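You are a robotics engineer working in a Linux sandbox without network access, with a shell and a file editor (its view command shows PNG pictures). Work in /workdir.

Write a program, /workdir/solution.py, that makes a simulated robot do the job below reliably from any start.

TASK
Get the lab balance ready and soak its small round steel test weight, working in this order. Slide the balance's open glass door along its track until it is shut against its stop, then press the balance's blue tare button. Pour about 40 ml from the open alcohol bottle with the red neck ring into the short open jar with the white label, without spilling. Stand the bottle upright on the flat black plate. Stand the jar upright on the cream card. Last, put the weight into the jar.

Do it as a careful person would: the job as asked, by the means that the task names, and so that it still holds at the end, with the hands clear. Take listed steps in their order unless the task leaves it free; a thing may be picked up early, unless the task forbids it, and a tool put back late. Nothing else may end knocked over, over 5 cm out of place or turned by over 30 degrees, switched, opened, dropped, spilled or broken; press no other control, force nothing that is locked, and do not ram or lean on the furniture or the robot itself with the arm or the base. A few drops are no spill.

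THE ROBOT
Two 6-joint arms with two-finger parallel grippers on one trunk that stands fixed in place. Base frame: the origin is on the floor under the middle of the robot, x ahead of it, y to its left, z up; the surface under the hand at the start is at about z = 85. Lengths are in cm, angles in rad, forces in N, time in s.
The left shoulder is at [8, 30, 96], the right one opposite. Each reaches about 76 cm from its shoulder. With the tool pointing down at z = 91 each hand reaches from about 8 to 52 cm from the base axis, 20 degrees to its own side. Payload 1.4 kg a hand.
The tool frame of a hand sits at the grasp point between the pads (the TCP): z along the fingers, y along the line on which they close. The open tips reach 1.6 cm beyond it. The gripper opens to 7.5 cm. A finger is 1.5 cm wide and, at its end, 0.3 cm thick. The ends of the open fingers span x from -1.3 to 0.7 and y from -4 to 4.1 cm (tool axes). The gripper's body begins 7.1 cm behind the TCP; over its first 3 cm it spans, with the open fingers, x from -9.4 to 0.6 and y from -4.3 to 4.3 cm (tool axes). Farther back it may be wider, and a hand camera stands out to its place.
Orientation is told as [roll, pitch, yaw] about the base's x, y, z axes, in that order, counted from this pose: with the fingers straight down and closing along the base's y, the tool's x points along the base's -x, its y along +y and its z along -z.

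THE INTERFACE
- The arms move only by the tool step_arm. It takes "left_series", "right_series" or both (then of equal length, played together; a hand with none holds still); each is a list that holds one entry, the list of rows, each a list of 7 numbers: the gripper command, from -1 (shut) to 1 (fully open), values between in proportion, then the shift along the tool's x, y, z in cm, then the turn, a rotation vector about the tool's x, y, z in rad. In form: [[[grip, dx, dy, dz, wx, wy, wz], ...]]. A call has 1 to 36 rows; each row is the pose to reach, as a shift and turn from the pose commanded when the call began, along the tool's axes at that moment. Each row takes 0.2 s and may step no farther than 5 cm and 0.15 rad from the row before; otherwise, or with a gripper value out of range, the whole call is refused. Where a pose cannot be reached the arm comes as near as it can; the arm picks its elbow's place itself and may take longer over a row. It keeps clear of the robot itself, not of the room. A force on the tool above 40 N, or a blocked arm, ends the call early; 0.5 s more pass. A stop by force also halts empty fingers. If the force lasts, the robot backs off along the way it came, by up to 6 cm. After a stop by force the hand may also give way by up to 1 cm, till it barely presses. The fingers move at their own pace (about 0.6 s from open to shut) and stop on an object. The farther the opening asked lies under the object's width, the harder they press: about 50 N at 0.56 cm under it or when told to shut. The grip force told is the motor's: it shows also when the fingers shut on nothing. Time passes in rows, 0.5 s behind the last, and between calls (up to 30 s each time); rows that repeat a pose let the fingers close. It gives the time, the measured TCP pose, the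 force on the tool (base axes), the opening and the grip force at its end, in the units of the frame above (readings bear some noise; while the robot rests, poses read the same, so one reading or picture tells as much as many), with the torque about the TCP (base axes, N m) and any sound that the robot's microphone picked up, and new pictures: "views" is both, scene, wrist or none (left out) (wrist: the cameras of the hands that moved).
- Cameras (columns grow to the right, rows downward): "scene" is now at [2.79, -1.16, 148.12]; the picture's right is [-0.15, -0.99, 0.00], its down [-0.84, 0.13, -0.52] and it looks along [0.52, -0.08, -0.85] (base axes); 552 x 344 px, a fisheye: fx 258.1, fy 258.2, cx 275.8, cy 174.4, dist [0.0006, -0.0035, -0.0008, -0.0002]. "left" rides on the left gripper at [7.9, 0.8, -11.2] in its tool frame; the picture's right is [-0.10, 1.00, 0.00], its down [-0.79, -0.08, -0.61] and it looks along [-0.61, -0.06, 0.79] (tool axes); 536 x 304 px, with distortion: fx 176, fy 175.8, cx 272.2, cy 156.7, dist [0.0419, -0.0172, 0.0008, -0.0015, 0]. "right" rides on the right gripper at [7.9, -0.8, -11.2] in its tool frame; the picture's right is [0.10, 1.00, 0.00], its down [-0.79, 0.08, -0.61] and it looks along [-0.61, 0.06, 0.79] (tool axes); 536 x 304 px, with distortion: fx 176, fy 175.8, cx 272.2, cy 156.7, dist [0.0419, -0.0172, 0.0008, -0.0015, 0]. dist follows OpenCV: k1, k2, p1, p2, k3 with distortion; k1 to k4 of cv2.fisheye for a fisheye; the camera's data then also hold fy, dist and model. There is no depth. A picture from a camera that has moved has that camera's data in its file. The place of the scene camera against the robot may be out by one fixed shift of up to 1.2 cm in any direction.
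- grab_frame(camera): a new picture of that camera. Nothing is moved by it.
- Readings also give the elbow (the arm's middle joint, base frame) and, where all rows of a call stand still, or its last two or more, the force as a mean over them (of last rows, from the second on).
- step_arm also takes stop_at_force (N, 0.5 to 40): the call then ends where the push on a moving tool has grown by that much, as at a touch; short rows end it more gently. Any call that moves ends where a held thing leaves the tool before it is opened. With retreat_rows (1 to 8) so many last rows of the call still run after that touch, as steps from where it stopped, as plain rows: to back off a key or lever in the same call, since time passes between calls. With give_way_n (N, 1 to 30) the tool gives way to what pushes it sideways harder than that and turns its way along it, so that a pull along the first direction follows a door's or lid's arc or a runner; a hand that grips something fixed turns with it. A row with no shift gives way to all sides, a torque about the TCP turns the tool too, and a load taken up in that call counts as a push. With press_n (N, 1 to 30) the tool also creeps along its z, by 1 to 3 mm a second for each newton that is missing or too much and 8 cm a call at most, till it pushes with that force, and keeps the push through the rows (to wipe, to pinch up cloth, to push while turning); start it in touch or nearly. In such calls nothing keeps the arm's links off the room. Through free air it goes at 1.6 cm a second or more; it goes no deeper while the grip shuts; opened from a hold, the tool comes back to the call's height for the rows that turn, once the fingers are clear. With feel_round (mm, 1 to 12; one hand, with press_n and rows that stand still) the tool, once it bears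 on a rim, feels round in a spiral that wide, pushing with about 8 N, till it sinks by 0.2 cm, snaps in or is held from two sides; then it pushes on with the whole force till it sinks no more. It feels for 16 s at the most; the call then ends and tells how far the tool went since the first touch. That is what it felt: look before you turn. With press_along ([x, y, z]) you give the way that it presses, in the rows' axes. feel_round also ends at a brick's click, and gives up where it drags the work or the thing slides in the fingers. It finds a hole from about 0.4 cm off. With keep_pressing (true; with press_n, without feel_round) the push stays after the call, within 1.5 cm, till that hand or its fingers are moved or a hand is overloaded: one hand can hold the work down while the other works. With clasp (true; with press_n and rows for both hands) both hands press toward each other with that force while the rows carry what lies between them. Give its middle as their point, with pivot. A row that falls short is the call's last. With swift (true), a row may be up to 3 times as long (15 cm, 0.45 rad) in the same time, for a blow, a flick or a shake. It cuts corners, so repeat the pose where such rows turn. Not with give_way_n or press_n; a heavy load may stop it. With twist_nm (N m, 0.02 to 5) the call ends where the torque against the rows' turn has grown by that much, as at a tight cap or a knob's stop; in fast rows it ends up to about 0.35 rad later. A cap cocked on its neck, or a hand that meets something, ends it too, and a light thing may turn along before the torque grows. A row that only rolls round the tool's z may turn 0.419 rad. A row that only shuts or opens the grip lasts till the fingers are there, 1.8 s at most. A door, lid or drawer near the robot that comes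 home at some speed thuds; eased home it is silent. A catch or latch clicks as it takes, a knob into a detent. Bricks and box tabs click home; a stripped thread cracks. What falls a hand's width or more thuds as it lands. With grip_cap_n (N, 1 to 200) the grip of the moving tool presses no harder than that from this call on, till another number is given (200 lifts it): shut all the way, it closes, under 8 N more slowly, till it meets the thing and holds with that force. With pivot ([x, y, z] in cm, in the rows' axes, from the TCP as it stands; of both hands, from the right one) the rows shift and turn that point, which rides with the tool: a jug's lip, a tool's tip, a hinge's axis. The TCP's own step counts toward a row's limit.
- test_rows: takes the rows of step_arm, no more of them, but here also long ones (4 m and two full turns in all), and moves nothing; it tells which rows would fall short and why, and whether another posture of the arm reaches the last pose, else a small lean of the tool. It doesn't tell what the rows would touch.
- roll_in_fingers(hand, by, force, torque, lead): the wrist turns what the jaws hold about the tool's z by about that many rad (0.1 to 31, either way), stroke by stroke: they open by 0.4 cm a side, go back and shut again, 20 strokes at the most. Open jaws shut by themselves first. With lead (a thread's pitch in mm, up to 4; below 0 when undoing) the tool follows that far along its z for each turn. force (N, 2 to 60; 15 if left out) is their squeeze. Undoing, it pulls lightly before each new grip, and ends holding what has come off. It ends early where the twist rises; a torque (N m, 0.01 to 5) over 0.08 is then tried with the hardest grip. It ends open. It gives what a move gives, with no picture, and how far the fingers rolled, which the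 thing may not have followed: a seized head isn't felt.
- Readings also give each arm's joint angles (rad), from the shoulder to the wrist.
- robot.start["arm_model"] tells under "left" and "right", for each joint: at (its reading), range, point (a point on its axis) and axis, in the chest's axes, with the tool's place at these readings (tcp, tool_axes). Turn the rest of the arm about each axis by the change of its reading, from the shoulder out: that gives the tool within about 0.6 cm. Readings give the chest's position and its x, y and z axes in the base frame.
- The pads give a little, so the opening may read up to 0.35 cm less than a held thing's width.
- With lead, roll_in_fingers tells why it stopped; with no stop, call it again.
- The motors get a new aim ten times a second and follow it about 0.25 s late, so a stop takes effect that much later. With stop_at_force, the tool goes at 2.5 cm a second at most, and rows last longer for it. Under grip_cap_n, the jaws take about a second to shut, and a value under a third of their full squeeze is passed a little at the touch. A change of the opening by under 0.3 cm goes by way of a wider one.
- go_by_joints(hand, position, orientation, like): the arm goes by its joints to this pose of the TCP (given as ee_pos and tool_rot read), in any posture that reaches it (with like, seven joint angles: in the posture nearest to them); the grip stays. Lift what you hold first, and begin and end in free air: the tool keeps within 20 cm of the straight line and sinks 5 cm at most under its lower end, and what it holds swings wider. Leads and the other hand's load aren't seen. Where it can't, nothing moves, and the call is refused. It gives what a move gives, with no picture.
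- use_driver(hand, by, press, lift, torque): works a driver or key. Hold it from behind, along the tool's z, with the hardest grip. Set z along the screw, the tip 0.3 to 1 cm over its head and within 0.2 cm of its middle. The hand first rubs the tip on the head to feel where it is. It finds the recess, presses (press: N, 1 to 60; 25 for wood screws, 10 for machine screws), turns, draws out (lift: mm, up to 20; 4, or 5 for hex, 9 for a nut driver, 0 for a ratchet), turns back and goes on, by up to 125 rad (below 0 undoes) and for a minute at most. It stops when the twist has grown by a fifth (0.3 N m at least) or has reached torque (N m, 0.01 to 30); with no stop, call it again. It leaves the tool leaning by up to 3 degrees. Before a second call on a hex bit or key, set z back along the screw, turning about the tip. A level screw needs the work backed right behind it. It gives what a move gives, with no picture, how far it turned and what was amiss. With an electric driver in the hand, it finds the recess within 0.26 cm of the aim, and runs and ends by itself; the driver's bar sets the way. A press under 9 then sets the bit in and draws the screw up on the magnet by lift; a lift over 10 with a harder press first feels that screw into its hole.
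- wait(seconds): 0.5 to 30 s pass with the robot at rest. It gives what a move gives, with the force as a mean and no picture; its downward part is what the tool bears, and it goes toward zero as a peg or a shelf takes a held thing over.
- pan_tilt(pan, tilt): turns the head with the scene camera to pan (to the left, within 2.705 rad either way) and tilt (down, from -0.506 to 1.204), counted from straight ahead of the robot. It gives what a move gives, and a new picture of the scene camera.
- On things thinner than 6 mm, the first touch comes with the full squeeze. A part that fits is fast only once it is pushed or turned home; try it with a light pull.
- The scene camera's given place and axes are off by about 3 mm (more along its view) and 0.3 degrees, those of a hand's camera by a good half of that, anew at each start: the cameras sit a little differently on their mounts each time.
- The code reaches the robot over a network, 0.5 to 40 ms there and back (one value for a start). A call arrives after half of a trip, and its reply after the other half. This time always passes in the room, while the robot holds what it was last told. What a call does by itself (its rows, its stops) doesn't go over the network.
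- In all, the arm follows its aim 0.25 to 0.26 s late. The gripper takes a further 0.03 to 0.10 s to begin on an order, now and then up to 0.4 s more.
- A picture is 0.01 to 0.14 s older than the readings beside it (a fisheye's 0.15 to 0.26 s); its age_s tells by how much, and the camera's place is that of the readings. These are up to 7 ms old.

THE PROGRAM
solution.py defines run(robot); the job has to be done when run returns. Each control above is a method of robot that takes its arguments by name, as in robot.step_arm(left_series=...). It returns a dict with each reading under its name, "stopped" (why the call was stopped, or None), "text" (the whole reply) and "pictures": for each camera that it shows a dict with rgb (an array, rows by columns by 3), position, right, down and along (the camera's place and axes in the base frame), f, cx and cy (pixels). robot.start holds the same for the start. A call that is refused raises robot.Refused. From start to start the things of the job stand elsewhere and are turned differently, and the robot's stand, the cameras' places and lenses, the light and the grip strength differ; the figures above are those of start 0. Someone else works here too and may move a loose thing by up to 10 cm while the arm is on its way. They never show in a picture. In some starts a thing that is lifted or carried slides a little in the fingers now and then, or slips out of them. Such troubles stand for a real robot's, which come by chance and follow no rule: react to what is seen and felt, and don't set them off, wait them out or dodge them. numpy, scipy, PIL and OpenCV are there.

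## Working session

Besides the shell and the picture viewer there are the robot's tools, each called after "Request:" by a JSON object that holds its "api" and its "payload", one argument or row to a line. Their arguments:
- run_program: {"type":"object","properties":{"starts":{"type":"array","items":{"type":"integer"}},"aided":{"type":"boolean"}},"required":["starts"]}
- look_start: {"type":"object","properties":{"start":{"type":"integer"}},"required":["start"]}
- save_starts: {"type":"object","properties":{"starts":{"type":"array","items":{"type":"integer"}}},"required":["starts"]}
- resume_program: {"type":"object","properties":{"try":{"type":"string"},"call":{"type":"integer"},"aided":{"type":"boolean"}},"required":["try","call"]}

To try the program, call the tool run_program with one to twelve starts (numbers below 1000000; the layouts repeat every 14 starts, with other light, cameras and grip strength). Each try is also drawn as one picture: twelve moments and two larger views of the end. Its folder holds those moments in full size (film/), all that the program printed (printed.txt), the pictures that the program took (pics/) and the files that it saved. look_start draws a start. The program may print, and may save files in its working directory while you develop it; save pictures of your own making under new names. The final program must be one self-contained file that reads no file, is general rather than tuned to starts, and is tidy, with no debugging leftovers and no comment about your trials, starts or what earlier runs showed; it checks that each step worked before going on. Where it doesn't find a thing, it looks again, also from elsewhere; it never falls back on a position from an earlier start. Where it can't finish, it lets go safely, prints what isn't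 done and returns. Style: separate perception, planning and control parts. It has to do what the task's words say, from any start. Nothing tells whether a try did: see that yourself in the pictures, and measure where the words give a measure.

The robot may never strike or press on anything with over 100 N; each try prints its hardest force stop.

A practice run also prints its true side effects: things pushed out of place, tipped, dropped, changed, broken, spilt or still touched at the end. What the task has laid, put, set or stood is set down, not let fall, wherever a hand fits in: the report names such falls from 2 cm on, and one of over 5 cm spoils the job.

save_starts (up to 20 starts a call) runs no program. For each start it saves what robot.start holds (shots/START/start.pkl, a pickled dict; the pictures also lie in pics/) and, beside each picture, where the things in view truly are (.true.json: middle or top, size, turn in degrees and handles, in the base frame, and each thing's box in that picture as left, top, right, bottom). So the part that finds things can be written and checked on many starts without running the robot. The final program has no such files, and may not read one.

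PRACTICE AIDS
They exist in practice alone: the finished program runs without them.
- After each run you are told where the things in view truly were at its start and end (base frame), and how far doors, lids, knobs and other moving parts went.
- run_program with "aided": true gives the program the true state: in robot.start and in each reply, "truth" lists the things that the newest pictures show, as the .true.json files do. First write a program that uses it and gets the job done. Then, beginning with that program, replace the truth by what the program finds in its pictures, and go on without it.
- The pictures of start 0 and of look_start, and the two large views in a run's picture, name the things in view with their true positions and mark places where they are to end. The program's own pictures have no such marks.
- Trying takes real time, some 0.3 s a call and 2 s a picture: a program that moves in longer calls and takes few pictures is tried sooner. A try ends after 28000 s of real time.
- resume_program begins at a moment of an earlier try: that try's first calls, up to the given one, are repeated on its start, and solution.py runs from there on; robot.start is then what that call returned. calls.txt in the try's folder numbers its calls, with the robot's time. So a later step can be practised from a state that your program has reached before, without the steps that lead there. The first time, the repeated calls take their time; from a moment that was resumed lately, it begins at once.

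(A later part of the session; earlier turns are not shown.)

View /tmp/v.png

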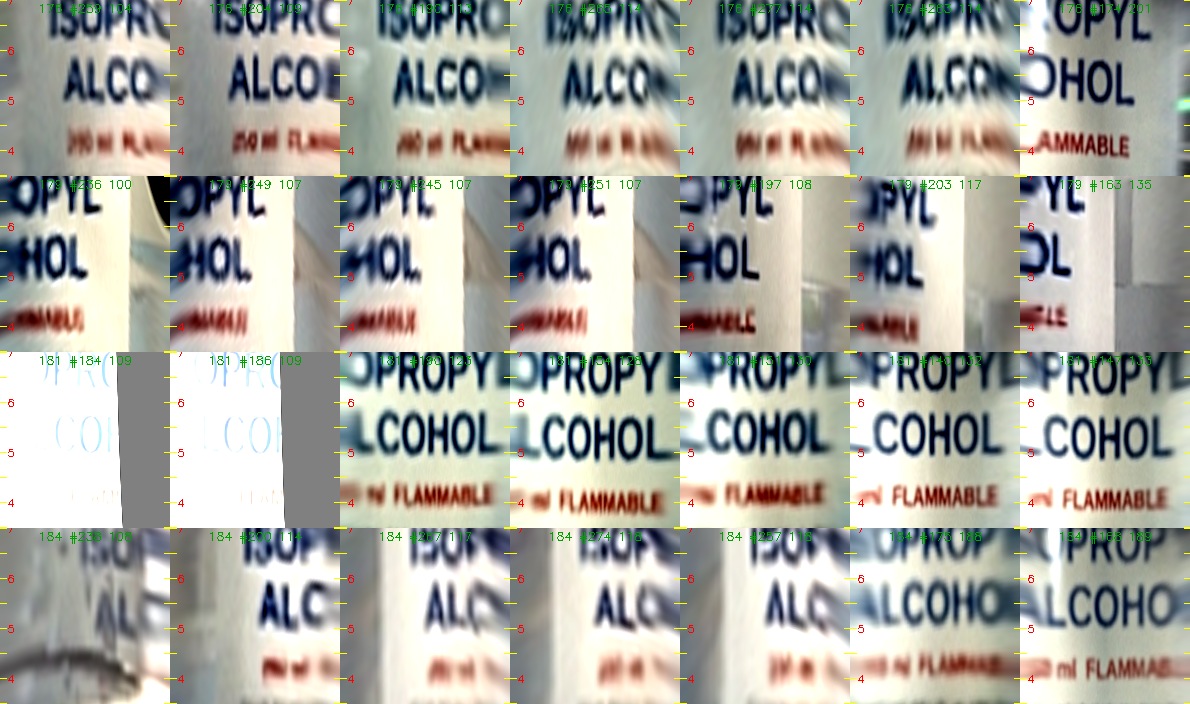

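```bash
cd /workdir/dev; cat > Q.py <<'EOF'
# Q.py n run:idx ... : the n pictures before (and including) a picture index, one row each
import sys,glob,os,cv2,json,numpy as np
rows=[]; n=int(sys.argv[1])
for a in sys.argv[2:]:
    r,i=a.split(':'); fs=[f for f in sorted(glob.glob(f'/workdir/runs/{r}/pics/*.png')) if int(os.path.basename(f)[:3])<=int(i)][-n:]
    row=[]
    for f in fs:
        b=os.path.basename(f); im=cv2.imread(f); im=im[60:260,100:452] if 'scene' in b else im[::-1,::-1][20:270,48:488]
        im=cv2.resize(np.ascontiguousarray(im),(370,210),interpolation=cv2.INTER_AREA)
        cv2.putText(im,r[-3:]+' '+b[:-4],(4,14),0,.45,(0,255,255),1,cv2.LINE_AA); row.append(im)
    rows.append(np.hstack(row))
cv2.imwrite('/tmp/v.png',np.vstack(rows))
EOF
python3 Q.py 5 041_start165:221 041_start167:057 042_start176:211 042_start176:243 042_start179:206 042_start182:202 042_start186:160; grep -n "wait" ../src/3_control.py; sed -n 1,60p ../src/3_control.py
```

```text
92:                self.link.call("wait", seconds=0.6)
# ======================================================================================
# Control
# ======================================================================================

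class Link:
    """The robot's calls, with the newest readings kept and the clicks that were heard counted."""

    def __init__(self, robot):
        self.robot, self.readings, self.clicks = robot, robot.start, 0

    def call(self, tool, **arguments):
        try:
            reply = getattr(self.robot, tool)(**arguments)
        except self.robot.Refused as refusal:
            raise Failed(f"the robot refused {tool}: {refusal}")
        if "left_ee_pos" in reply:
            self.readings = reply
        self.clicks += "click" in reply["text"]
        return reply

    def pose(self, side):
        R = Rotation.from_euler("xyz", self.readings[side + "_tool_rot"]).as_matrix() @ FINGERS_DOWN
        return Pose(np.array(self.readings[side + "_ee_pos"], float), R)


def paced(path, speed, spin, extra=0.0):
    """Split a path, counted extra cm longer, into calls of poses 0.2 s apart that start and end gently."""
    twists = rotvec(path.R[1:] @ np.swapaxes(path.R[:-1], 1, 2))
    rows = np.maximum((norm(np.diff(path.p, axis=0)) + extra / len(twists)) / speed, norm(twists) / spin) / 0.2
    rows = np.r_[0, np.cumsum(rows + 1e-6)]
    ends = np.linspace(0, rows[-1], int(rows[-1] / 27) + 2)
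    for low, high in zip(ends, ends[1:]):
        count = int(np.ceil(high - low)) + 2
        pace = np.r_[np.minimum(np.minimum(np.arange(count) + 1, count - np.arange(count)), 3), 0]
        index = np.interp(low + (high - low) * np.cumsum(pace) / pace.sum(), rows, np.arange(len(rows)))
        whole = np.minimum(index.astype(int), len(twists) - 1)
        part = (index - whole)[:, None]
        yield Pose(path.p[whole] + part * (path.p[whole + 1] - path.p[whole]),
                   rot(part * twists[whole]) @ path.R[whole])


class Arm:
    """Moves one arm to true poses. Its joints are springs with friction, so the commands lead them."""

    STIFFNESS = np.array([8000, 8000, 8000, 1000, 1000, 1000.0])
    PLAY = np.array([0.24, 0.2, 0.3, 0.42, 0.34, 0.27]) * DEG
    MOST_TRIM = np.array([0.7, 1.2, 1.2, 2.0, 1.0, 1.0]) * DEG

    def __init__(self, link, true):
        self.link, self.true, self.side, self.kinematics = link, true, true.side, true.kinematics
        self.command, self.grip, self.force = true.reading, 1.0, np.zeros(3)

    @property
    def pose(self):
        return self.true.tool().pose

    @property
    def opening(self):
        return self.true.opening
```

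View /tmp/v.png

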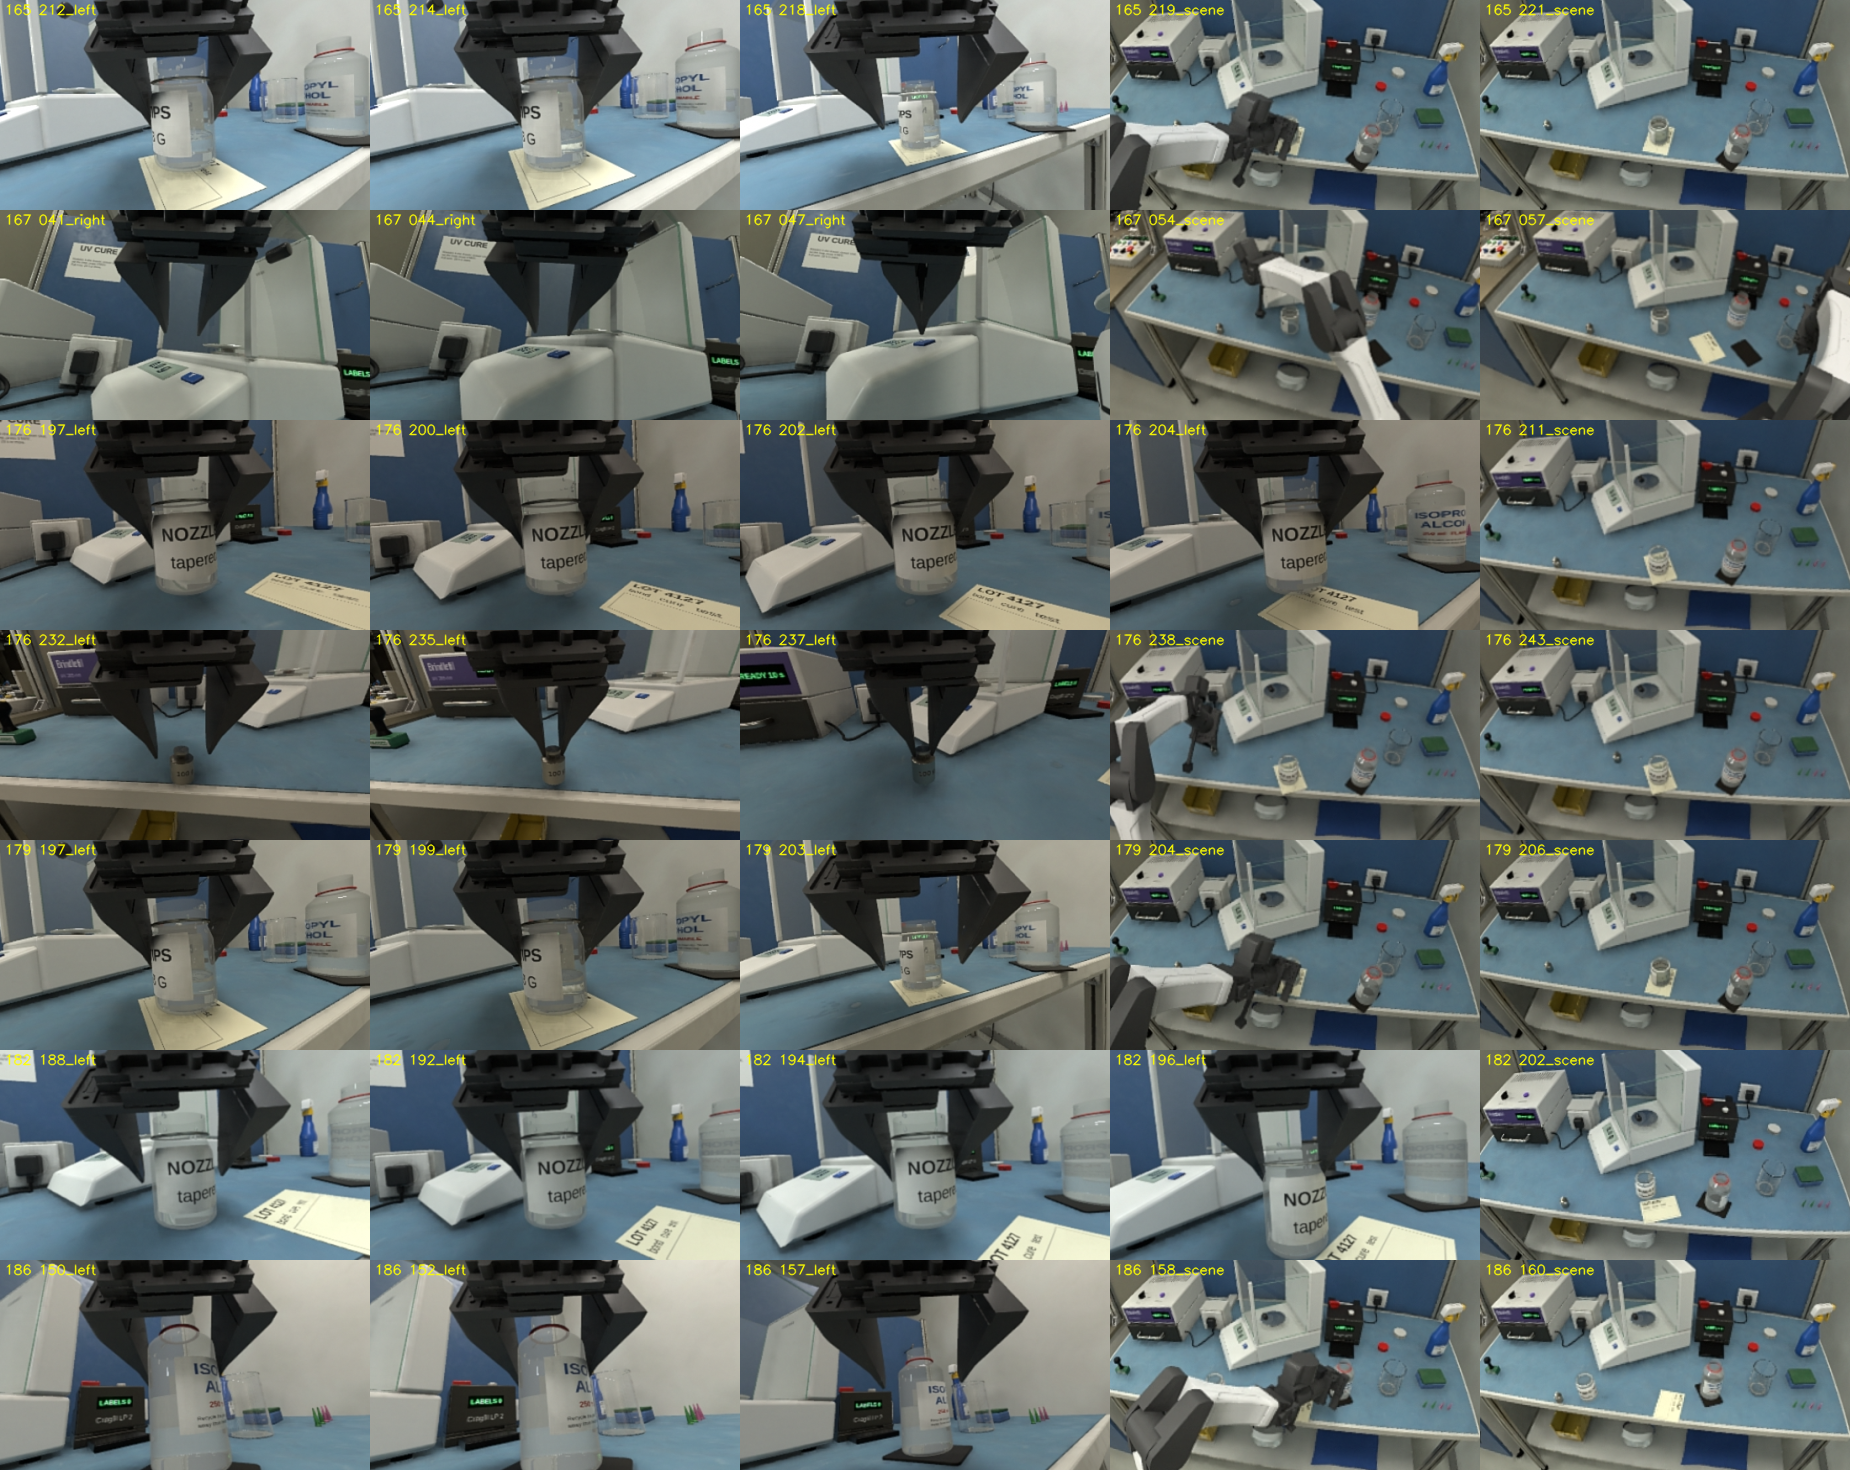

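```bash
cd /workdir; sed -n 170,200p runs/042_start176/calls.txt | tr '\n' ';'; ls runs/042_start176/pics | grep png | tail -36 | tr '\n' ' '; sed -n 235,381p src/1f_scene.py
```

```text
170 250.2 s step_arm;171 250.2 s grab_frame;172 252.6 s step_arm;173 252.6 s grab_frame;174 254.8 s step_arm;175 254.8 s grab_frame;176 257.9 s step_arm;177 259.2 s step_arm;178 261.6 s step_arm;179 264.3 s step_arm;180 269.1 s step_arm;181 270.1 s pan_tilt;182 271.6 s pan_tilt;183 273.3 s pan_tilt;184 274.9 s pan_tilt;185 276.2 s pan_tilt;186 279.8 s step_arm;187 279.8 s grab_frame;188 280.4 s grab_frame;189 283.7 s step_arm;190 285.4 s step_arm;191 285.4 s grab_frame;192 287.5 s step_arm;193 287.5 s grab_frame;194 289.5 s step_arm;195 289.5 s grab_frame;196 291.5 s step_arm;197 291.5 s grab_frame;198 293.5 s step_arm;199 294.8 s step_arm;200 296.1 s step_arm;192_left.png 194_left.png 197_left.png 200_left.png 202_left.png 204_left.png 211_scene.png 212_scene.png 213_scene.png 214_scene.png 215_scene.png 217_left.png 218_scene.png 221_left.png 223_left.png 225_left.png 227_left.png 232_left.png 235_left.png 237_left.png 238_scene.png 243_scene.png 246_left.png 248_left.png 250_left.png 253_left.png 257_left.png 259_left.png 263_left.png 265_left.png 268_left.png 273_left.png 277_left.png 280_left.png 282_left.png 288_scene.png 
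    def _find_in_hand(self, look):
        """Search for the held thing where it would be if it had slid far down and swung."""
        held, tool, matches = self.held, self.arms[self.held.side].tool().pose, []
        pose, pads = joined(tool, held.pose), tool.R[:, 1]
        for drop, pitch, roll in product((1.0, 2.2, 3.4), (-14, 0, 14), (-10, 0, 10)):
            turn = rot((pitch * pads + roll * np.cross(pads, UP)) * DEG)
            foot = pose.p - drop * UP
            self.held = held._replace(pose=relative(tool, Pose(tool.p + turn @ (foot - tool.p), turn @ pose.R)))
            matches.append(self._match(look, held.name, spreads(5, 0.6))[0])
        best = max(matches, key=lambda match: match.quality * (match.shown > 0.5))
        found = best.shown > 0.5 and best.quality > LEAST_QUALITY[held.name] + 0.1
        self.held = held._replace(pose=relative(tool, best.pose)) if found else held
        if found:
            self.belief.reset("held", 0, spreads(2, 0.2))
        return found

    def _dipping(self):
        """Whether the held thing hangs in the jar, whose glass and label make its outline deceptive."""
        if self.held.name != "weight":
            return False
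        foot = within(self.thing("jar").pose, self.thing("weight").pose.p)
        return norm(foot[:2]) < MOUTH_RADIUS and foot[2] < SHAPES["jar"].height - 0.8

    def observe(self, look):
        """Learn from all that a picture shows of the things that are known."""
        holds = self.held and self.held.side == look.source
        if look.source in SIDES and not holds and self.arms[look.source].opening > 2.5:
            self._sight(look, "fingers")
        if holds and not self._dipping():
            look.seen[self.held.name] = self._sight_held(look)
        self._orient(look)
        eye, balance = self.camera(look).pose.p, self.thing("balance").pose
        names = sorted(self.resting(), key=lambda name: norm(self.thing(name).pose.p - eye) + 99 * (name == "beaker"))
        if unit(within(balance, eye) - Balance.BUTTON) @ Balance.PANEL_NORMAL > 0.35:
            names.append("button")
        if within(balance, eye)[1] > Balance.KNOB_SHUT[1]:
            names.append("knob")
        for name in names:
            if name in self.rests:
                self.belief.loosen(name, (0.02, 0.02, 0.03 * DEG))
            look.seen[name] = self._sight(look, name)

    def calibrate(self, look):
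        """Observe with a hand's camera whose error is little known, but only if the things then fit."""
        belief = self.belief.copy()
        self.observe(look)
        seen = [answer for name, answer in look.seen.items() if answer is not None and name != "beaker"]
        good = sum(seen) >= max(2, 0.7 * len(seen))
        if not good:
            self.belief.restore(belief)
        return good

    def _materials(self, look, but):
        """The picture's colour classes, with the known things and all beside the bench counted as clear."""
        def mask(body, pose):
            return np.float32(cv2.dilate(silhouette(view, camera, body, pose), np.ones((3, 3), np.uint8)))

        camera, view = self.camera(look).pose, look.view
        rays = view.sights(np.moveaxis(np.indices(view.size), 0, -1)).swapaxes(0, 1) @ camera.R.T
        spots = camera.p + rays * ((BENCH - camera.p[2]) / np.minimum(rays[..., 2:], -0.01))
        explained = np.maximum(np.max([mask(*solid) for solid in self._solids(but)], 0), ~self.bench.holds(spots))
        classes, near_weight = colour_classes(view, camera, explained), but == "weight" and look.source in SIDES
        for name, material in (("card", "cream"), ("plate", "dark")):
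            if name in self.rests and name != but:
                bare = classes[material] if near_weight else 1
                explained = np.maximum(explained, bare * mask(BODIES[name], self.thing(name).pose))
        for material in ("white", "grey", "steel", "glint"):
            classes[material] *= 1 - 0.5 * explained
        return dict(classes, clear=np.maximum(classes["mat"], 0.8 * explained))

    def _vacant(self, name, feet):
        """Whether the other things leave room for a thing at each of these places."""
        vacant = np.ones(len(feet), bool)
        for other in set(self.rests) & {"balance", "bottle", "jar", "beaker"} - {name} if name in SHAPES else ():
            local = within(self.thing(other).pose, feet + 4 * UP)
            vacant &= ~np.any([part.holds(local, SHAPES[name].radius - 0.8) for part in BODIES[other].parts], 0)
        return vacant

    def _possible(self, look, name, feet):
        """Those of these places on the bench where the picture could show the thing."""
        feet = feet[self.bench.holds(feet, 2.5) & self._vacant(name, feet)]
        if name == "weight":
            # Much else looks like a small grey blob, so keep to the hands' reach and to what was free mat.
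            feet = feet[np.min([norm(feet - arm.kinematics.base) for arm in self.arms.values()], 0) < 67]
            if look.source == "scene" and name in self.rests and self.clutter:
                feet = feet[self.clutter.distance(feet + UP) > 0.5]
        return feet

    def find(self, look, name, around=None, radius=14.0, elsewhere=False):
        """Search a picture for a thing: all over the bench, round a point, or there but not at it."""
        camera, template, by_hand = self.camera(look).pose, TEMPLATES[name], look.source in SIDES
        feet = self._possible(look, name, bench_grid(np.array([35.0, 0, 0]), 80, template.step) if around is None
                              else bench_grid(around, radius, template.step))
        classes, belief, rests, options = self._materials(look, name), self.belief.copy(), dict(self.rests), []
        for spot, score in likely_places(look.view, camera, classes, template, feet):
            if score < template.least - 0.2 * by_hand or (elsewhere and norm(spot[:2] - around[:2]) < 2.5):
                continue
            postures = [(spot + (0, 0, yaw * DEG), STANDING) for yaw in (range(-12, 13, 3) if template.span else [0])]
            if name == "weight" and (by_hand or name in self.handled):
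                postures.append((lying_place(look.view, camera, classes, spot), LYING))
            if name == "weight" and by_hand:
                postures.append((place_by_top(camera, spot), STANDING))
            for place, rest in postures:
                self.expect(name, place, 0.4 * template.step + 0.3, rest)
                match = self._match(look, name)[0]
                # Many a blob is somewhat like the lying weight, so that needs more proof.
                proof = score + (match.quality if rest is STANDING else match.quality * match.shown - 0.15)
                if (self._fits(name, match) and match.shown > 0.4 and (rest is STANDING or proof > 1.05)
                        and self._vacant(name, match.pose.p[None])[0]):
                    options.append((proof, place, rest))
        if not options:
            self.belief.restore(belief)
            self.rests = rests
            return False
        _, place, rest = max(options, key=lambda option: option[0])
        self.expect(name, place, 0.4 * template.step + 0.3, rest)
        learn = self._match(look, name)[1]
        self.belief.loosen(name, (4, 4, 10 * DEG))
        learn()
        look.seen[name] = True
        return True

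    def find_moved(self, look):
        """Search an observed picture for the loose things that were not in their places."""
        by_hand = look.source in SIDES
        for name in self.resting():
            if look.seen[name] is False and (name in ("bottle", "jar") if by_hand else name != "balance"):
                self.find(look, name, self.thing(name).pose.p, 4.0 if by_hand else 14.0)
        if "beaker" not in self.rests and not by_hand:
            self.find(look, "beaker")

    def survey(self, look):
        """Find in a picture of the head's camera what is not known yet."""
        camera = self.camera(look).pose
        corners = mat_corners(look.view, camera, colour_classes(look.view, camera))
        self.bench = Convex(corners if self.bench is None else np.vstack([corners, self.bench.corners]))
        for name in TEMPLATES:
            if name not in self.rests:
                self.find(look, name)
        if "room" not in self.belief and "balance" in self.rests:
            self.belief.reset("room", main_direction(look.edges, camera), [1.5 * DEG])
            self.expect_gap(0.7 * Balance.TRACK, 3.0)
        if "balance" in self.rests:
            self.observe(look)
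            camera = self.camera(look).pose
            self.clutter = Clutter(look.view, camera, self._materials(look, None), self.bench)
```

```bash
cd /workdir; cat src/1e_colours.py; cat dev/logwrap.py; cat dev/rp.py
```

```text
def ramp(x, low, high):
    return np.clip((x - low) / (high - low), 0, 1)


def bench_grid(middle, radius, step):
    offsets = np.arange(-radius, radius + step / 2, step)
    grid = np.stack(np.meshgrid(offsets, offsets, [0.0], indexing="ij"), -1).reshape(-1, 3)
    return level(middle) + UP * BENCH + grid[norm(grid) <= radius]


def colour_classes(view, camera, covered=None):
    """How much each pixel looks like each material, judged against the bench's blue mat where that is not covered."""
    logs = np.log(np.float32(view.rgb) + 6)
    pixels = view.pixels(within(camera, bench_grid(np.array([52.0, 0, 0]), 45, 1.0)))
    usable = view.shows(pixels) & (covered is None or sample(covered, pixels) < 0.5)
    seen = sample(logs, pixels[usable] if usable.sum() > 50 else pixels)
    seen = seen[seen.mean(1) >= np.percentile(seen.mean(1), 30)]
    blueness = seen[:, 2] - seen[:, 0]
    mat = np.median(seen[blueness >= np.percentile(blueness, 65)], 0)
    for _ in range(3):
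        mat = np.average(seen, 0, np.exp(-(norm(seen - mat) / 0.15) ** 2) + 1e-9)
    red, green, blue = np.moveaxis(np.float32(logs - mat), 2, 0)
    light, warmth, tint = (red + green + blue) / 3, red - blue, green - (red + blue) / 2
    plain = ramp(abs(tint + 0.02), 0.14, 0.08)
    grey = ramp(warmth, 0.08, 0.22) * plain
    return {"mat": ramp(abs(warmth), 0.2, 0.08) * plain * ramp(light, -0.6, -0.35) * ramp(light, 0.35, 0.2),
            "cream": ramp(warmth, 0.38, 0.47) * ramp(light, 0.1, 0.35) * plain,
            "dark": ramp(light, -0.6, -0.95),
            "grey": grey,
            "white": grey * ramp(light, -0.25, 0.05) * ramp(warmth, 0.55, 0.45),
            "steel": grey * ramp(light, 0.35, 0.15),
            "red": cv2.dilate(ramp(tint, -0.08, -0.2) * ramp(warmth, 0.3, 0.5), np.ones((2, 2), np.uint8)),
            "glint": ramp(norm(logs - cv2.medianBlur(logs, 5)), 0.04, 0.25)}


def round_about(radius, heights):
    """Points before and beside a round thing whose x axis faces the camera."""
    front = circle(radius, 0, 12)
    return np.vstack([front[front[:, 0] > 0.1], lattice([0], (-radius, radius), heights)])


def flat_template(name, material, least):
    x, y = np.array(FLATS[name][:2]) / 2
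    inside = lattice(np.linspace(0.8 - x, x - 0.8, 5), np.linspace(0.8 - y, y - 0.8, 4), [0])
    outside = np.vstack([lattice(np.linspace(-x, x, 5), (-y - 1, y + 1), [0]),
                         lattice((-x - 1, x + 1), np.linspace(-y, y, 4), [0])])
    return Template(1.5, 180, least, [(material, 0.7, inside), (material, -0.6, outside), ("clear", 0.3, outside)])


# A search pattern: its step in cm, the turns to try in degrees (0: it faces the camera), the least
# score of a find, and (material, weight, points) for what the picture should show.
Template = namedtuple("Template", "step span least marks")
TEMPLATES = {
    "balance": Template(2.0, 360, 0.68, [
        ("white", 0.3, lattice(np.linspace(-14, 14, 8), (-8, 0, 8), [3])),
        ("white", 0.25, lattice([-14], (-8, 0, 8), (12, 20, 28))),
        ("white", 0.15, np.vstack([lattice([6], (-10.2, 10.2), (14, 18, 22, 26, 30))])),
        ("white", -0.2, np.vstack([circle(2.5, 10.1, 6) + (-2.6, 0, 0), lattice([-14], (-6, 6), [36])])),
        ("mat", 0.3, np.vstack([lattice(np.linspace(-14, 16, 7), [13], [0]), lattice([19.5], (-6, 0, 6, 11), [0])]))]),
    "card": flat_template("card", "cream", 0.65),
    "plate": flat_template("plate", "dark", 0.8),
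    "bottle": Template(0.8, 0, 0.75, [
        ("red", 0.6, circle(1.85, 11, 12)), ("red", -0.3, lattice([0], [0], (7, 11))),
        ("grey", 0.35, lattice([0], (-2, 0, 2), (0.5, 2.5, 4.5, 6.5))), ("clear", 0.2, round_about(4.2, (0, 2, 4)))]),
    "jar": Template(0.8, 0, 0.85, [
        ("white", 0.35, circle(2.45, 7.35, 12)), ("grey", 0.4, lattice([0.8], (-2, 0, 2), (0, 1.5, 3))),
        ("clear", 0.4, round_about(3.9, (0, 2, 4, 6))), ("red", -0.3, circle(1.85, 11, 12))]),
    "beaker": Template(0.8, 0, 0.75, [
        ("glint", 0.5, circle(3.7, 9.5, 16)), ("glint", 0.4, circle(3.2, 0.2, 12)),
        ("mat", 0.4, lattice([0], (-2, 0, 2), (5, 9.5))), ("clear", 0.2, round_about(4.8, (0, 3, 6)))]),
    "weight": Template(0.5, 0, 0.8, [
        ("steel", 0.6, lattice([0], (-0.6, 0, 0.6), (0.3, 1.2, 2.1))),
        ("clear", 0.5, np.vstack([round_about(2.5, (0, 2, 4)), [(-2, 0, 4.5)]])),
        ("steel", -0.4, np.vstack([round_about(2.5, (0, 2, 4)), [(-2, 0, 4.5)]]))]),
}


def template_scores(view, camera, classes, template, places):
    """How well a template fits at each place (x, y, yaw)."""
    feet = np.c_[places[:, :2], np.full(len(places), BENCH)]
    yaws = places[:, 2] if template.span else np.arctan2(*(camera.p - feet).T[1::-1])
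    frames = np.float32(camera.R.T @ rot(yaws[:, None] * UP))
    origins, scores = np.float32(within(camera, feet)), 0
    for material, weight, points in template.marks:
        pixels = view.pixels(origins[:, None] + np.float32(points) @ np.swapaxes(frames, 1, 2))
        scores = scores + weight * (sample(classes[material], pixels) * view.shows(pixels)).mean(1)
    return scores


def likely_places(view, camera, classes, template, feet, count=6):
    """The few places (x, y, yaw) near these feet where a template fits best, with their scores."""
    feet = feet[view.shows(view.pixels(within(camera, feet)), 0)]
    if not len(feet):
        return []
    places = np.vstack([np.c_[feet[:, :2], np.full(len(feet), yaw * DEG)] for yaw in range(0, template.span or 1, 12)])
    scores = np.concatenate([template_scores(view, camera, classes, template, part)
                             for part in np.array_split(places, len(places) // 20000 + 1)])
    nearby = lattice(*[np.linspace(-1, 1, 7)] * 2, np.linspace(-1, 1, 7) if template.span else [0])
    found = []
    for _ in range(count):
        best = places[scores.argmax()]
        close = best + nearby * (template.step, template.step, 9 * DEG)
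        fine = template_scores(view, camera, classes, template, close)
        found.append((close[fine.argmax()], fine.max()))
        scores[norm(places[:, :2] - best[:2]) < 3 * template.step + 1] = -1
    return found


def silhouette(view, camera, body, pose):
    """Which pixels of a picture a body covers."""
    mask = np.zeros(view.rgb.shape[:2], np.uint8)
    for part in body.parts:
        seen = within(camera, carried(pose, part.corners))
        if (seen[:, 2] > 1).any():
            pixels = view.pixels(seen[seen[:, 2] > 1]).clip(-999, 999)
            cv2.fillConvexPoly(mask, cv2.convexHull(np.int32((16 * pixels).round())), 1, shift=4)
    return mask


def lying_place(view, camera, classes, place):
    """The place (x, y, yaw) near this one at which the lying weight would cover most steel and least mat."""
    evidence = np.float32(classes["grey"] - 0.6 * classes["clear"] - 0.4 * classes["mat"])
    foot, options = np.r_[place[:2], BENCH], [(0, place)]
    feet = bench_grid(foot, 1.5, 0.2)
    shifts = view.pixels(within(camera, feet + UP)) - view.pixels(within(camera, foot + UP))
    for yaw in np.arange(0, 360, 10) * DEG:
        pixels = np.argwhere(silhouette(view, camera, BODIES["weight"], joined(Pose(foot, rot(UP * yaw)), LYING)))
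        if len(pixels):
            scores = sample(evidence, pixels[:, ::-1] + shifts[:, None]).sum(1)
            options.append((scores.max(), np.r_[feet[scores.argmax(), :2], yaw]))
    return max(options, key=lambda option: option[0])[1]


def place_by_top(camera, place):
    """Where the weight stands if the steel seen at a place is its top alone, with its side mirroring the mat."""
    sight = np.r_[place[:2], BENCH + 1.2] - camera.p
    return level(camera.p + sight * (BENCH + 2.8 - camera.p[2]) / sight[2])


def main_direction(edges, camera):
    """The level direction, within a quarter turn, that most straight edges have."""
    ends = edges.segments()
    rays = edges.view.sights(ends) @ camera.R.T
    planes = unit(np.cross(rays[:, 0], rays[:, 1]))
    headings, tried = np.arctan2(planes[:, 1], planes[:, 0]), np.arange(0, 90, 0.25) * DEG
    weights = norm(ends[:, 0] - ends[:, 1]) * (abs(planes[:, 2]) > 0.15)
    return tried[(np.exp(-(wrap(4 * (headings - tried[:, None])) / (6 * DEG)) ** 2) @ weights).argmax()]


def mat_corners(view, camera, classes):
    """Points round the large stretches of mat that a picture shows."""
    cells = np.moveaxis(np.indices(Clutter.CELLS[:2] + (1,)), 0, -1)[:, :, 0] + Clutter.LOW
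    pixels = view.pixels(within(camera, cells))
    mat = ndimage.binary_opening((sample(classes["mat"], pixels) > 0.5) & view.shows(pixels), iterations=2)
    labels = ndimage.label(mat)[0]
    sizes = np.bincount(labels[mat], minlength=1)
    points = cells[sizes[labels] >= 0.25 * sizes.max()]
    return np.vstack([points - 40 * UP, points + 40 * UP])


def mat_bearing(view):
    """The direction from the robot to the middle of the mat."""
    corners = mat_corners(view, view.pose, colour_classes(view, view.pose))
    return np.percentile(np.arctan2(corners[:, 1], corners[:, 0]), (2, 98)).mean()


class Clutter:
    """The room taken by whatever else stands on the mat: all that one picture cannot show to be free."""

    LOW, CELLS = np.array([10.0, -100.0, BENCH]), (100, 200, 36)

    def __init__(self, view, camera, classes, bench):
        cells = np.moveaxis(np.indices(self.CELLS), 0, -1) + self.LOW
        pixels = view.pixels(within(camera, cells))
        taken = (sample(classes["mat"], pixels) < 0.2) & view.shows(pixels)
        taken[..., 0] &= (sample(classes["clear"], pixels[:, :, 0]) < 0.2) & bench.holds(cells[:, :, 0], -2)
        self.distances = ndimage.distance_transform_edt(~np.minimum.accumulate(taken, 2))

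    def distance(self, points):
        return ndimage.map_coordinates(self.distances, np.moveaxis(points - self.LOW, -1, 0), order=1, cval=50.0)


# ---- dev logging
import pickle as _pickle, traceback as _tb, time as _time, sys as _sys
LOG, TXT, _Q, _JOB = [], [], {}, []
np.set_printoptions(precision=2, suppress=True, linewidth=250)
_NAMES = {'bottle': 'alcohol bottle', 'jar': 'nozzle tip jar', 'beaker': 'lab beaker', 'weight': 'test weight', 'plate': 'black shim plate', 'card': 'lot card'}
def _tag():
    f, names = _sys._getframe(1), []
    while f:
        if isinstance(f.f_locals.get('self'), Worker) and not f.f_code.co_name.startswith('<') and f.f_code.co_name not in ('picture', 'look', '_w', '_p', 'persist'):
            names.append(f.f_code.co_name + ':%d' % f.f_lineno * (len(names) < 9 and f.f_code.co_name in ('_push_door', '_press_button', '_grip', 'set_down', '_pour_out', '_dip', 'stand')))
        f = f.f_back
    return '/'.join(names[::-1])
def say(*a):
    TXT.append('%3d ' % (len(LOG) - 1) + ' '.join(str(np.round(x, 2)) if isinstance(x, (np.ndarray, float)) else str(x) for x in a))
def _pack(reply):
    r = dict(reply)
    r['pictures'] = {k: dict(p, rgb=None, png=cv2.imencode('.png', p['rgb'])[1]) for k, p in (reply.get('pictures') or {}).items()}
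    return r
_call = Link.call
def _logged(self, tool, **arguments):
    reply = _call(self, tool, **arguments)
    LOG.append((_tag(), _pack(reply), {'tool': tool, 'args': arguments}))
    extra = [l for l in reply.get('text', '').split('\n') if l and not l.startswith(('left', 'right', 'time', 'chest', 'head pan', 'truth', 'taken', 'stops so far'))]
    if extra or reply.get('stopped'):
        say('!!', LOG[-1][0], reply.get('stopped'), [e[:200] for e in extra]); 'click' in TXT[-1] or print(TXT[-1][:200])
    return reply
Link.call = _logged
_match = Scene._match
def _m(self, look, name, loose=0):
    r = _match(self, look, name, loose); _Q[name] = (r[0].quality, r[0].shown); return r
Scene._match = _m
EVENTS, _DEPTH = [], [0]
_init = Look.__init__
def _i(self, source, picture):
    _init(self, source, picture); self.index = len(LOG) - 1
Look.__init__ = _i
def _record(cls, name):
    old = getattr(cls, name)
    def _w(self, *a, **k):
        if not _DEPTH[0]:
            EVENTS.append((len(LOG) - 1, getattr(self, 'side', None), name, [('look', x.index) if isinstance(x, Look) else ('pose', tuple(x)) if isinstance(x, Pose) else ('', x) for x in a], k))
        _DEPTH[0] += 1
        try: return old(self, *a, **k)
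        finally: _DEPTH[0] -= 1
    setattr(cls, name, _w)
_record(TrueArm, 'note')
for _n in ('survey', 'observe', 'calibrate', 'find', 'find_moved', 'take', 'release', 'expect_gap', 'forget'): _record(Scene, _n)
_observe = Scene.observe
def _o(self, look):
    _Q.clear(); i = look.index; reply = LOG[i][1]
    before = {k: a.tool().pose for k, a in self.arms.items()}
    _observe(self, look)
    reply['est'] = dict(camera=tuple(self.camera(look).pose), things={n: tuple(self.thing(n).pose) for n in list(self.rests) + ['knob', 'button']},
                        tools={k: tuple(a.tool().pose) for k, a in self.arms.items()}, seen=dict(look.seen), belief=self.belief.copy(), held=self.held and (self.held.side, self.held.name, tuple(self.held.pose)),
                        rests={n: tuple(p) for n, p in self.rests.items()}, opening={k: a.opening for k, a in self.arms.items()})
    s = ' '.join('%s%s%02d' % (n[:3], {True: '+', False: '!', None: '?'}[look.seen.get(n, True)], q * 100) for n, (q, sh) in _Q.items() if sh > 0.15)
    if look.source in SIDES:
        a, b = self.arms[look.source].tool().pose, before[look.source]
        s += ' | d %.2f %.1f' % (norm(a.p - b.p), norm(rotvec(a.R @ b.R.T)) / DEG)
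    T = {t['name']: t for t in reply.get('truth', [])}
    if self.held:
        pose = self.thing(self.held.name).pose; t = T.get(_NAMES[self.held.name])
        s += ' | tilt %.1f z %.2f' % (np.arccos(min(pose.R[2, 2], 1)) / DEG, pose.p[2] - BENCH)
        if t: s += ' true %s err %s' % (t['tilt'], carried(pose, UP * SHAPES[self.held.name].height / 2) - t['centre'])
    if T:
        s += ' | ' + ' '.join('%s%s' % (n[:3], (self.thing(n).pose.p[:2] - T[_NAMES[n]]['centre'][:2]).round(1)) for n in self.resting() if look.seen.get(n) and _NAMES.get(n) in T and n != 'beaker')
    if 'door' in LOG[i][0]: s += ' gap %.2f %s' % (self.belief['gap'][0], T.get('lab balance side door', {}).get('now', ''))
    if 'tare' in LOG[i][0]: s += ' button %s' % T.get('lab balance tare button', {}).get('now', '')
    say(LOG[i][0], look.source[0].upper(), s)
Scene.observe = _o
_find = Scene.find
def _f(self, look, name, *a, **k):
    old = self.thing(name).pose.p if name in self.rests else None
    r = _find(self, look, name, *a, **k)
    if name != 'beaker' or r: say('  find', name, look.source, r, old, self.thing(name).pose.p if r else '', self.rests[name].p[2] if r else '', np.array(_Q.get(name, 0)))
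    if r and old is not None and norm(old - self.thing(name).pose.p) > 1.5: print(TXT[-1])
    return r
Scene.find = _f
def _wrap(cls, name, show):
    old = getattr(cls, name)
    def _w(self, *a, **k):
        r = old(self, *a, **k); show(self, r, *a); return r
    setattr(cls, name, _w)
_wrap(Worker, 'align', lambda s, r, arm, goal, *a: say('  align', r, arm.pose.p - goal().p, rotvec(arm.pose.R @ goal().R.T) / DEG))
_wrap(Worker, 'recover', lambda *a: print('recovered'))
_wrap(Planner, 'take', lambda s, g, name, *a: g and say('  TAKE', name, g.side, g.score, 'head', bearing(g.pose.R[:, 2]) / DEG, 'lean', np.arccos(-g.pose.R[2, 2]) / DEG))
_wrap(Worker, 'inspect_weight', lambda s, r: (say('  INSPECT', lies(s.scene.thing('weight').pose), s.scene.belief['weight'] / (1, 1, DEG), [(t['centre'], t['yaw'], t['tilt']) for t in LOG[-1][1].get('truth', []) if t['name'] == 'test weight']), 0))
_wrap(Planner, 'door', lambda s, g: g and say('  DOOR', g.side, g.score, (bearing(g.R[:, 2]) - s.world.balance.yaw) / DEG + 90, np.arccos(-g.R[2, 2]) / DEG))
_wrap(Planner, 'button', lambda s, g: g and say('  BUTTON', g.side, g.score, bearing(g.R[:, 2]) / DEG, np.arccos(-g.R[2, 2]) / DEG, np.arcsin(g.R[2, 1]) / DEG))
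_wrap(Job, '_pour_out', lambda s, r, arm, g, h: (say('  POUR', r, g.score, g.heading / DEG, bearing(g.way) / DEG, g.lift, 'tilt', s._tilt() / DEG), print(TXT[-1])))
_wrap(Job, '_push_door', lambda s, r, *a: (say('  door', r), r or print(TXT[-1])))
_wrap(Job, '_press_button', lambda s, r, *a: (say('  press', r), r or print(TXT[-1])))
_persist = Worker.persist
def _p(self, step):
    try: return _persist(self, step)
    except Failed: raise
    except Exception: print(_tb.format_exc()[-1000:]); raise
Worker.persist = _p
_run = run
def run(robot):
    LOG.clear(); TXT.clear(); EVENTS.clear(); LOG.append(('start', _pack(robot.start), None)); t = _time.process_time()
    try:
        _run(robot)
    except Exception:
        print(_tb.format_exc()[-1200:])
    finally:
        print('calls', len(LOG) - 1, 'pics', sum(len(r['pictures']) for _, r, _ in LOG), 'cpu %.0f' % (_time.process_time() - t))
        LOG[0][1]['events'] = EVENTS; _pickle.dump(LOG, open('log.pkl', 'wb')); open('log.txt', 'w').write('\n'.join(TXT) + '\n')
# offline replay of the perception events of a logged run
from V import *
NAMES={'bottle': 'alcohol bottle', 'jar': 'nozzle tip jar', 'beaker': 'lab beaker', 'weight': 'test weight', 'plate': 'black shim plate', 'card': 'lot card'}
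def rpose(r,side): return Pose(np.array(r[side+'_ee_pos'],float),Rotation.from_euler('xyz',r[side+'_tool_rot']).as_matrix()@FINGERS_DOWN)
def fresh(L):
    s=L[0][1]; chest=np.array(s['chest position'])
    return Scene({k:Kinematics(s['arm_model'][k],chest) for k in SIDES},{k:rpose(s,k) for k in SIDES})
def mklook(L,i):
    k,p=list(L[i][1]['pictures'].items())[0]; l=Look(k,p); l.index=i; return l
def replay(L,upto=10**9,scene=None,first=0):
    """yields (call, method, args, result, scene)"""
    scene=scene or fresh(L); looks={}
    for i,side,name,args,kw in L[0][1]['events']:
        if i>upto: break
        if i<first: continue
        a=[]
        for kind,x in args:
            if kind=='look':
                if x not in looks: looks={k:v for k,v in looks.items() if k>x-8}; looks[x]=mklook(L,x)
                x=looks[x]
            a.append((x[0][2] if name=='release' else Pose(*x)) if kind=='pose' else x)
        yield i,name,a,getattr(scene.arms[side] if name=='note' else scene,name)(*a,**kw),scene
def at_look(L,i):
    """the scene as logged after look i"""
    sc=fresh(L); e=L[i][1]['est']; b=e['belief']; sc.belief.restore((dict(b[0]),b[1].copy(),b[2].copy()))
    sc.rests={n:Pose(*p) for n,p in e['rests'].items()}; r=L[i][1]['_readings'] or L[i][1]
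    if e['held']: sc.held=Held(e['held'][0],e['held'][1],Pose(*e['held'][2]))
    for k,a in sc.arms.items(): a.reading=rpose(r,k); a.opening=r[k+'_opening']
    return sc
```

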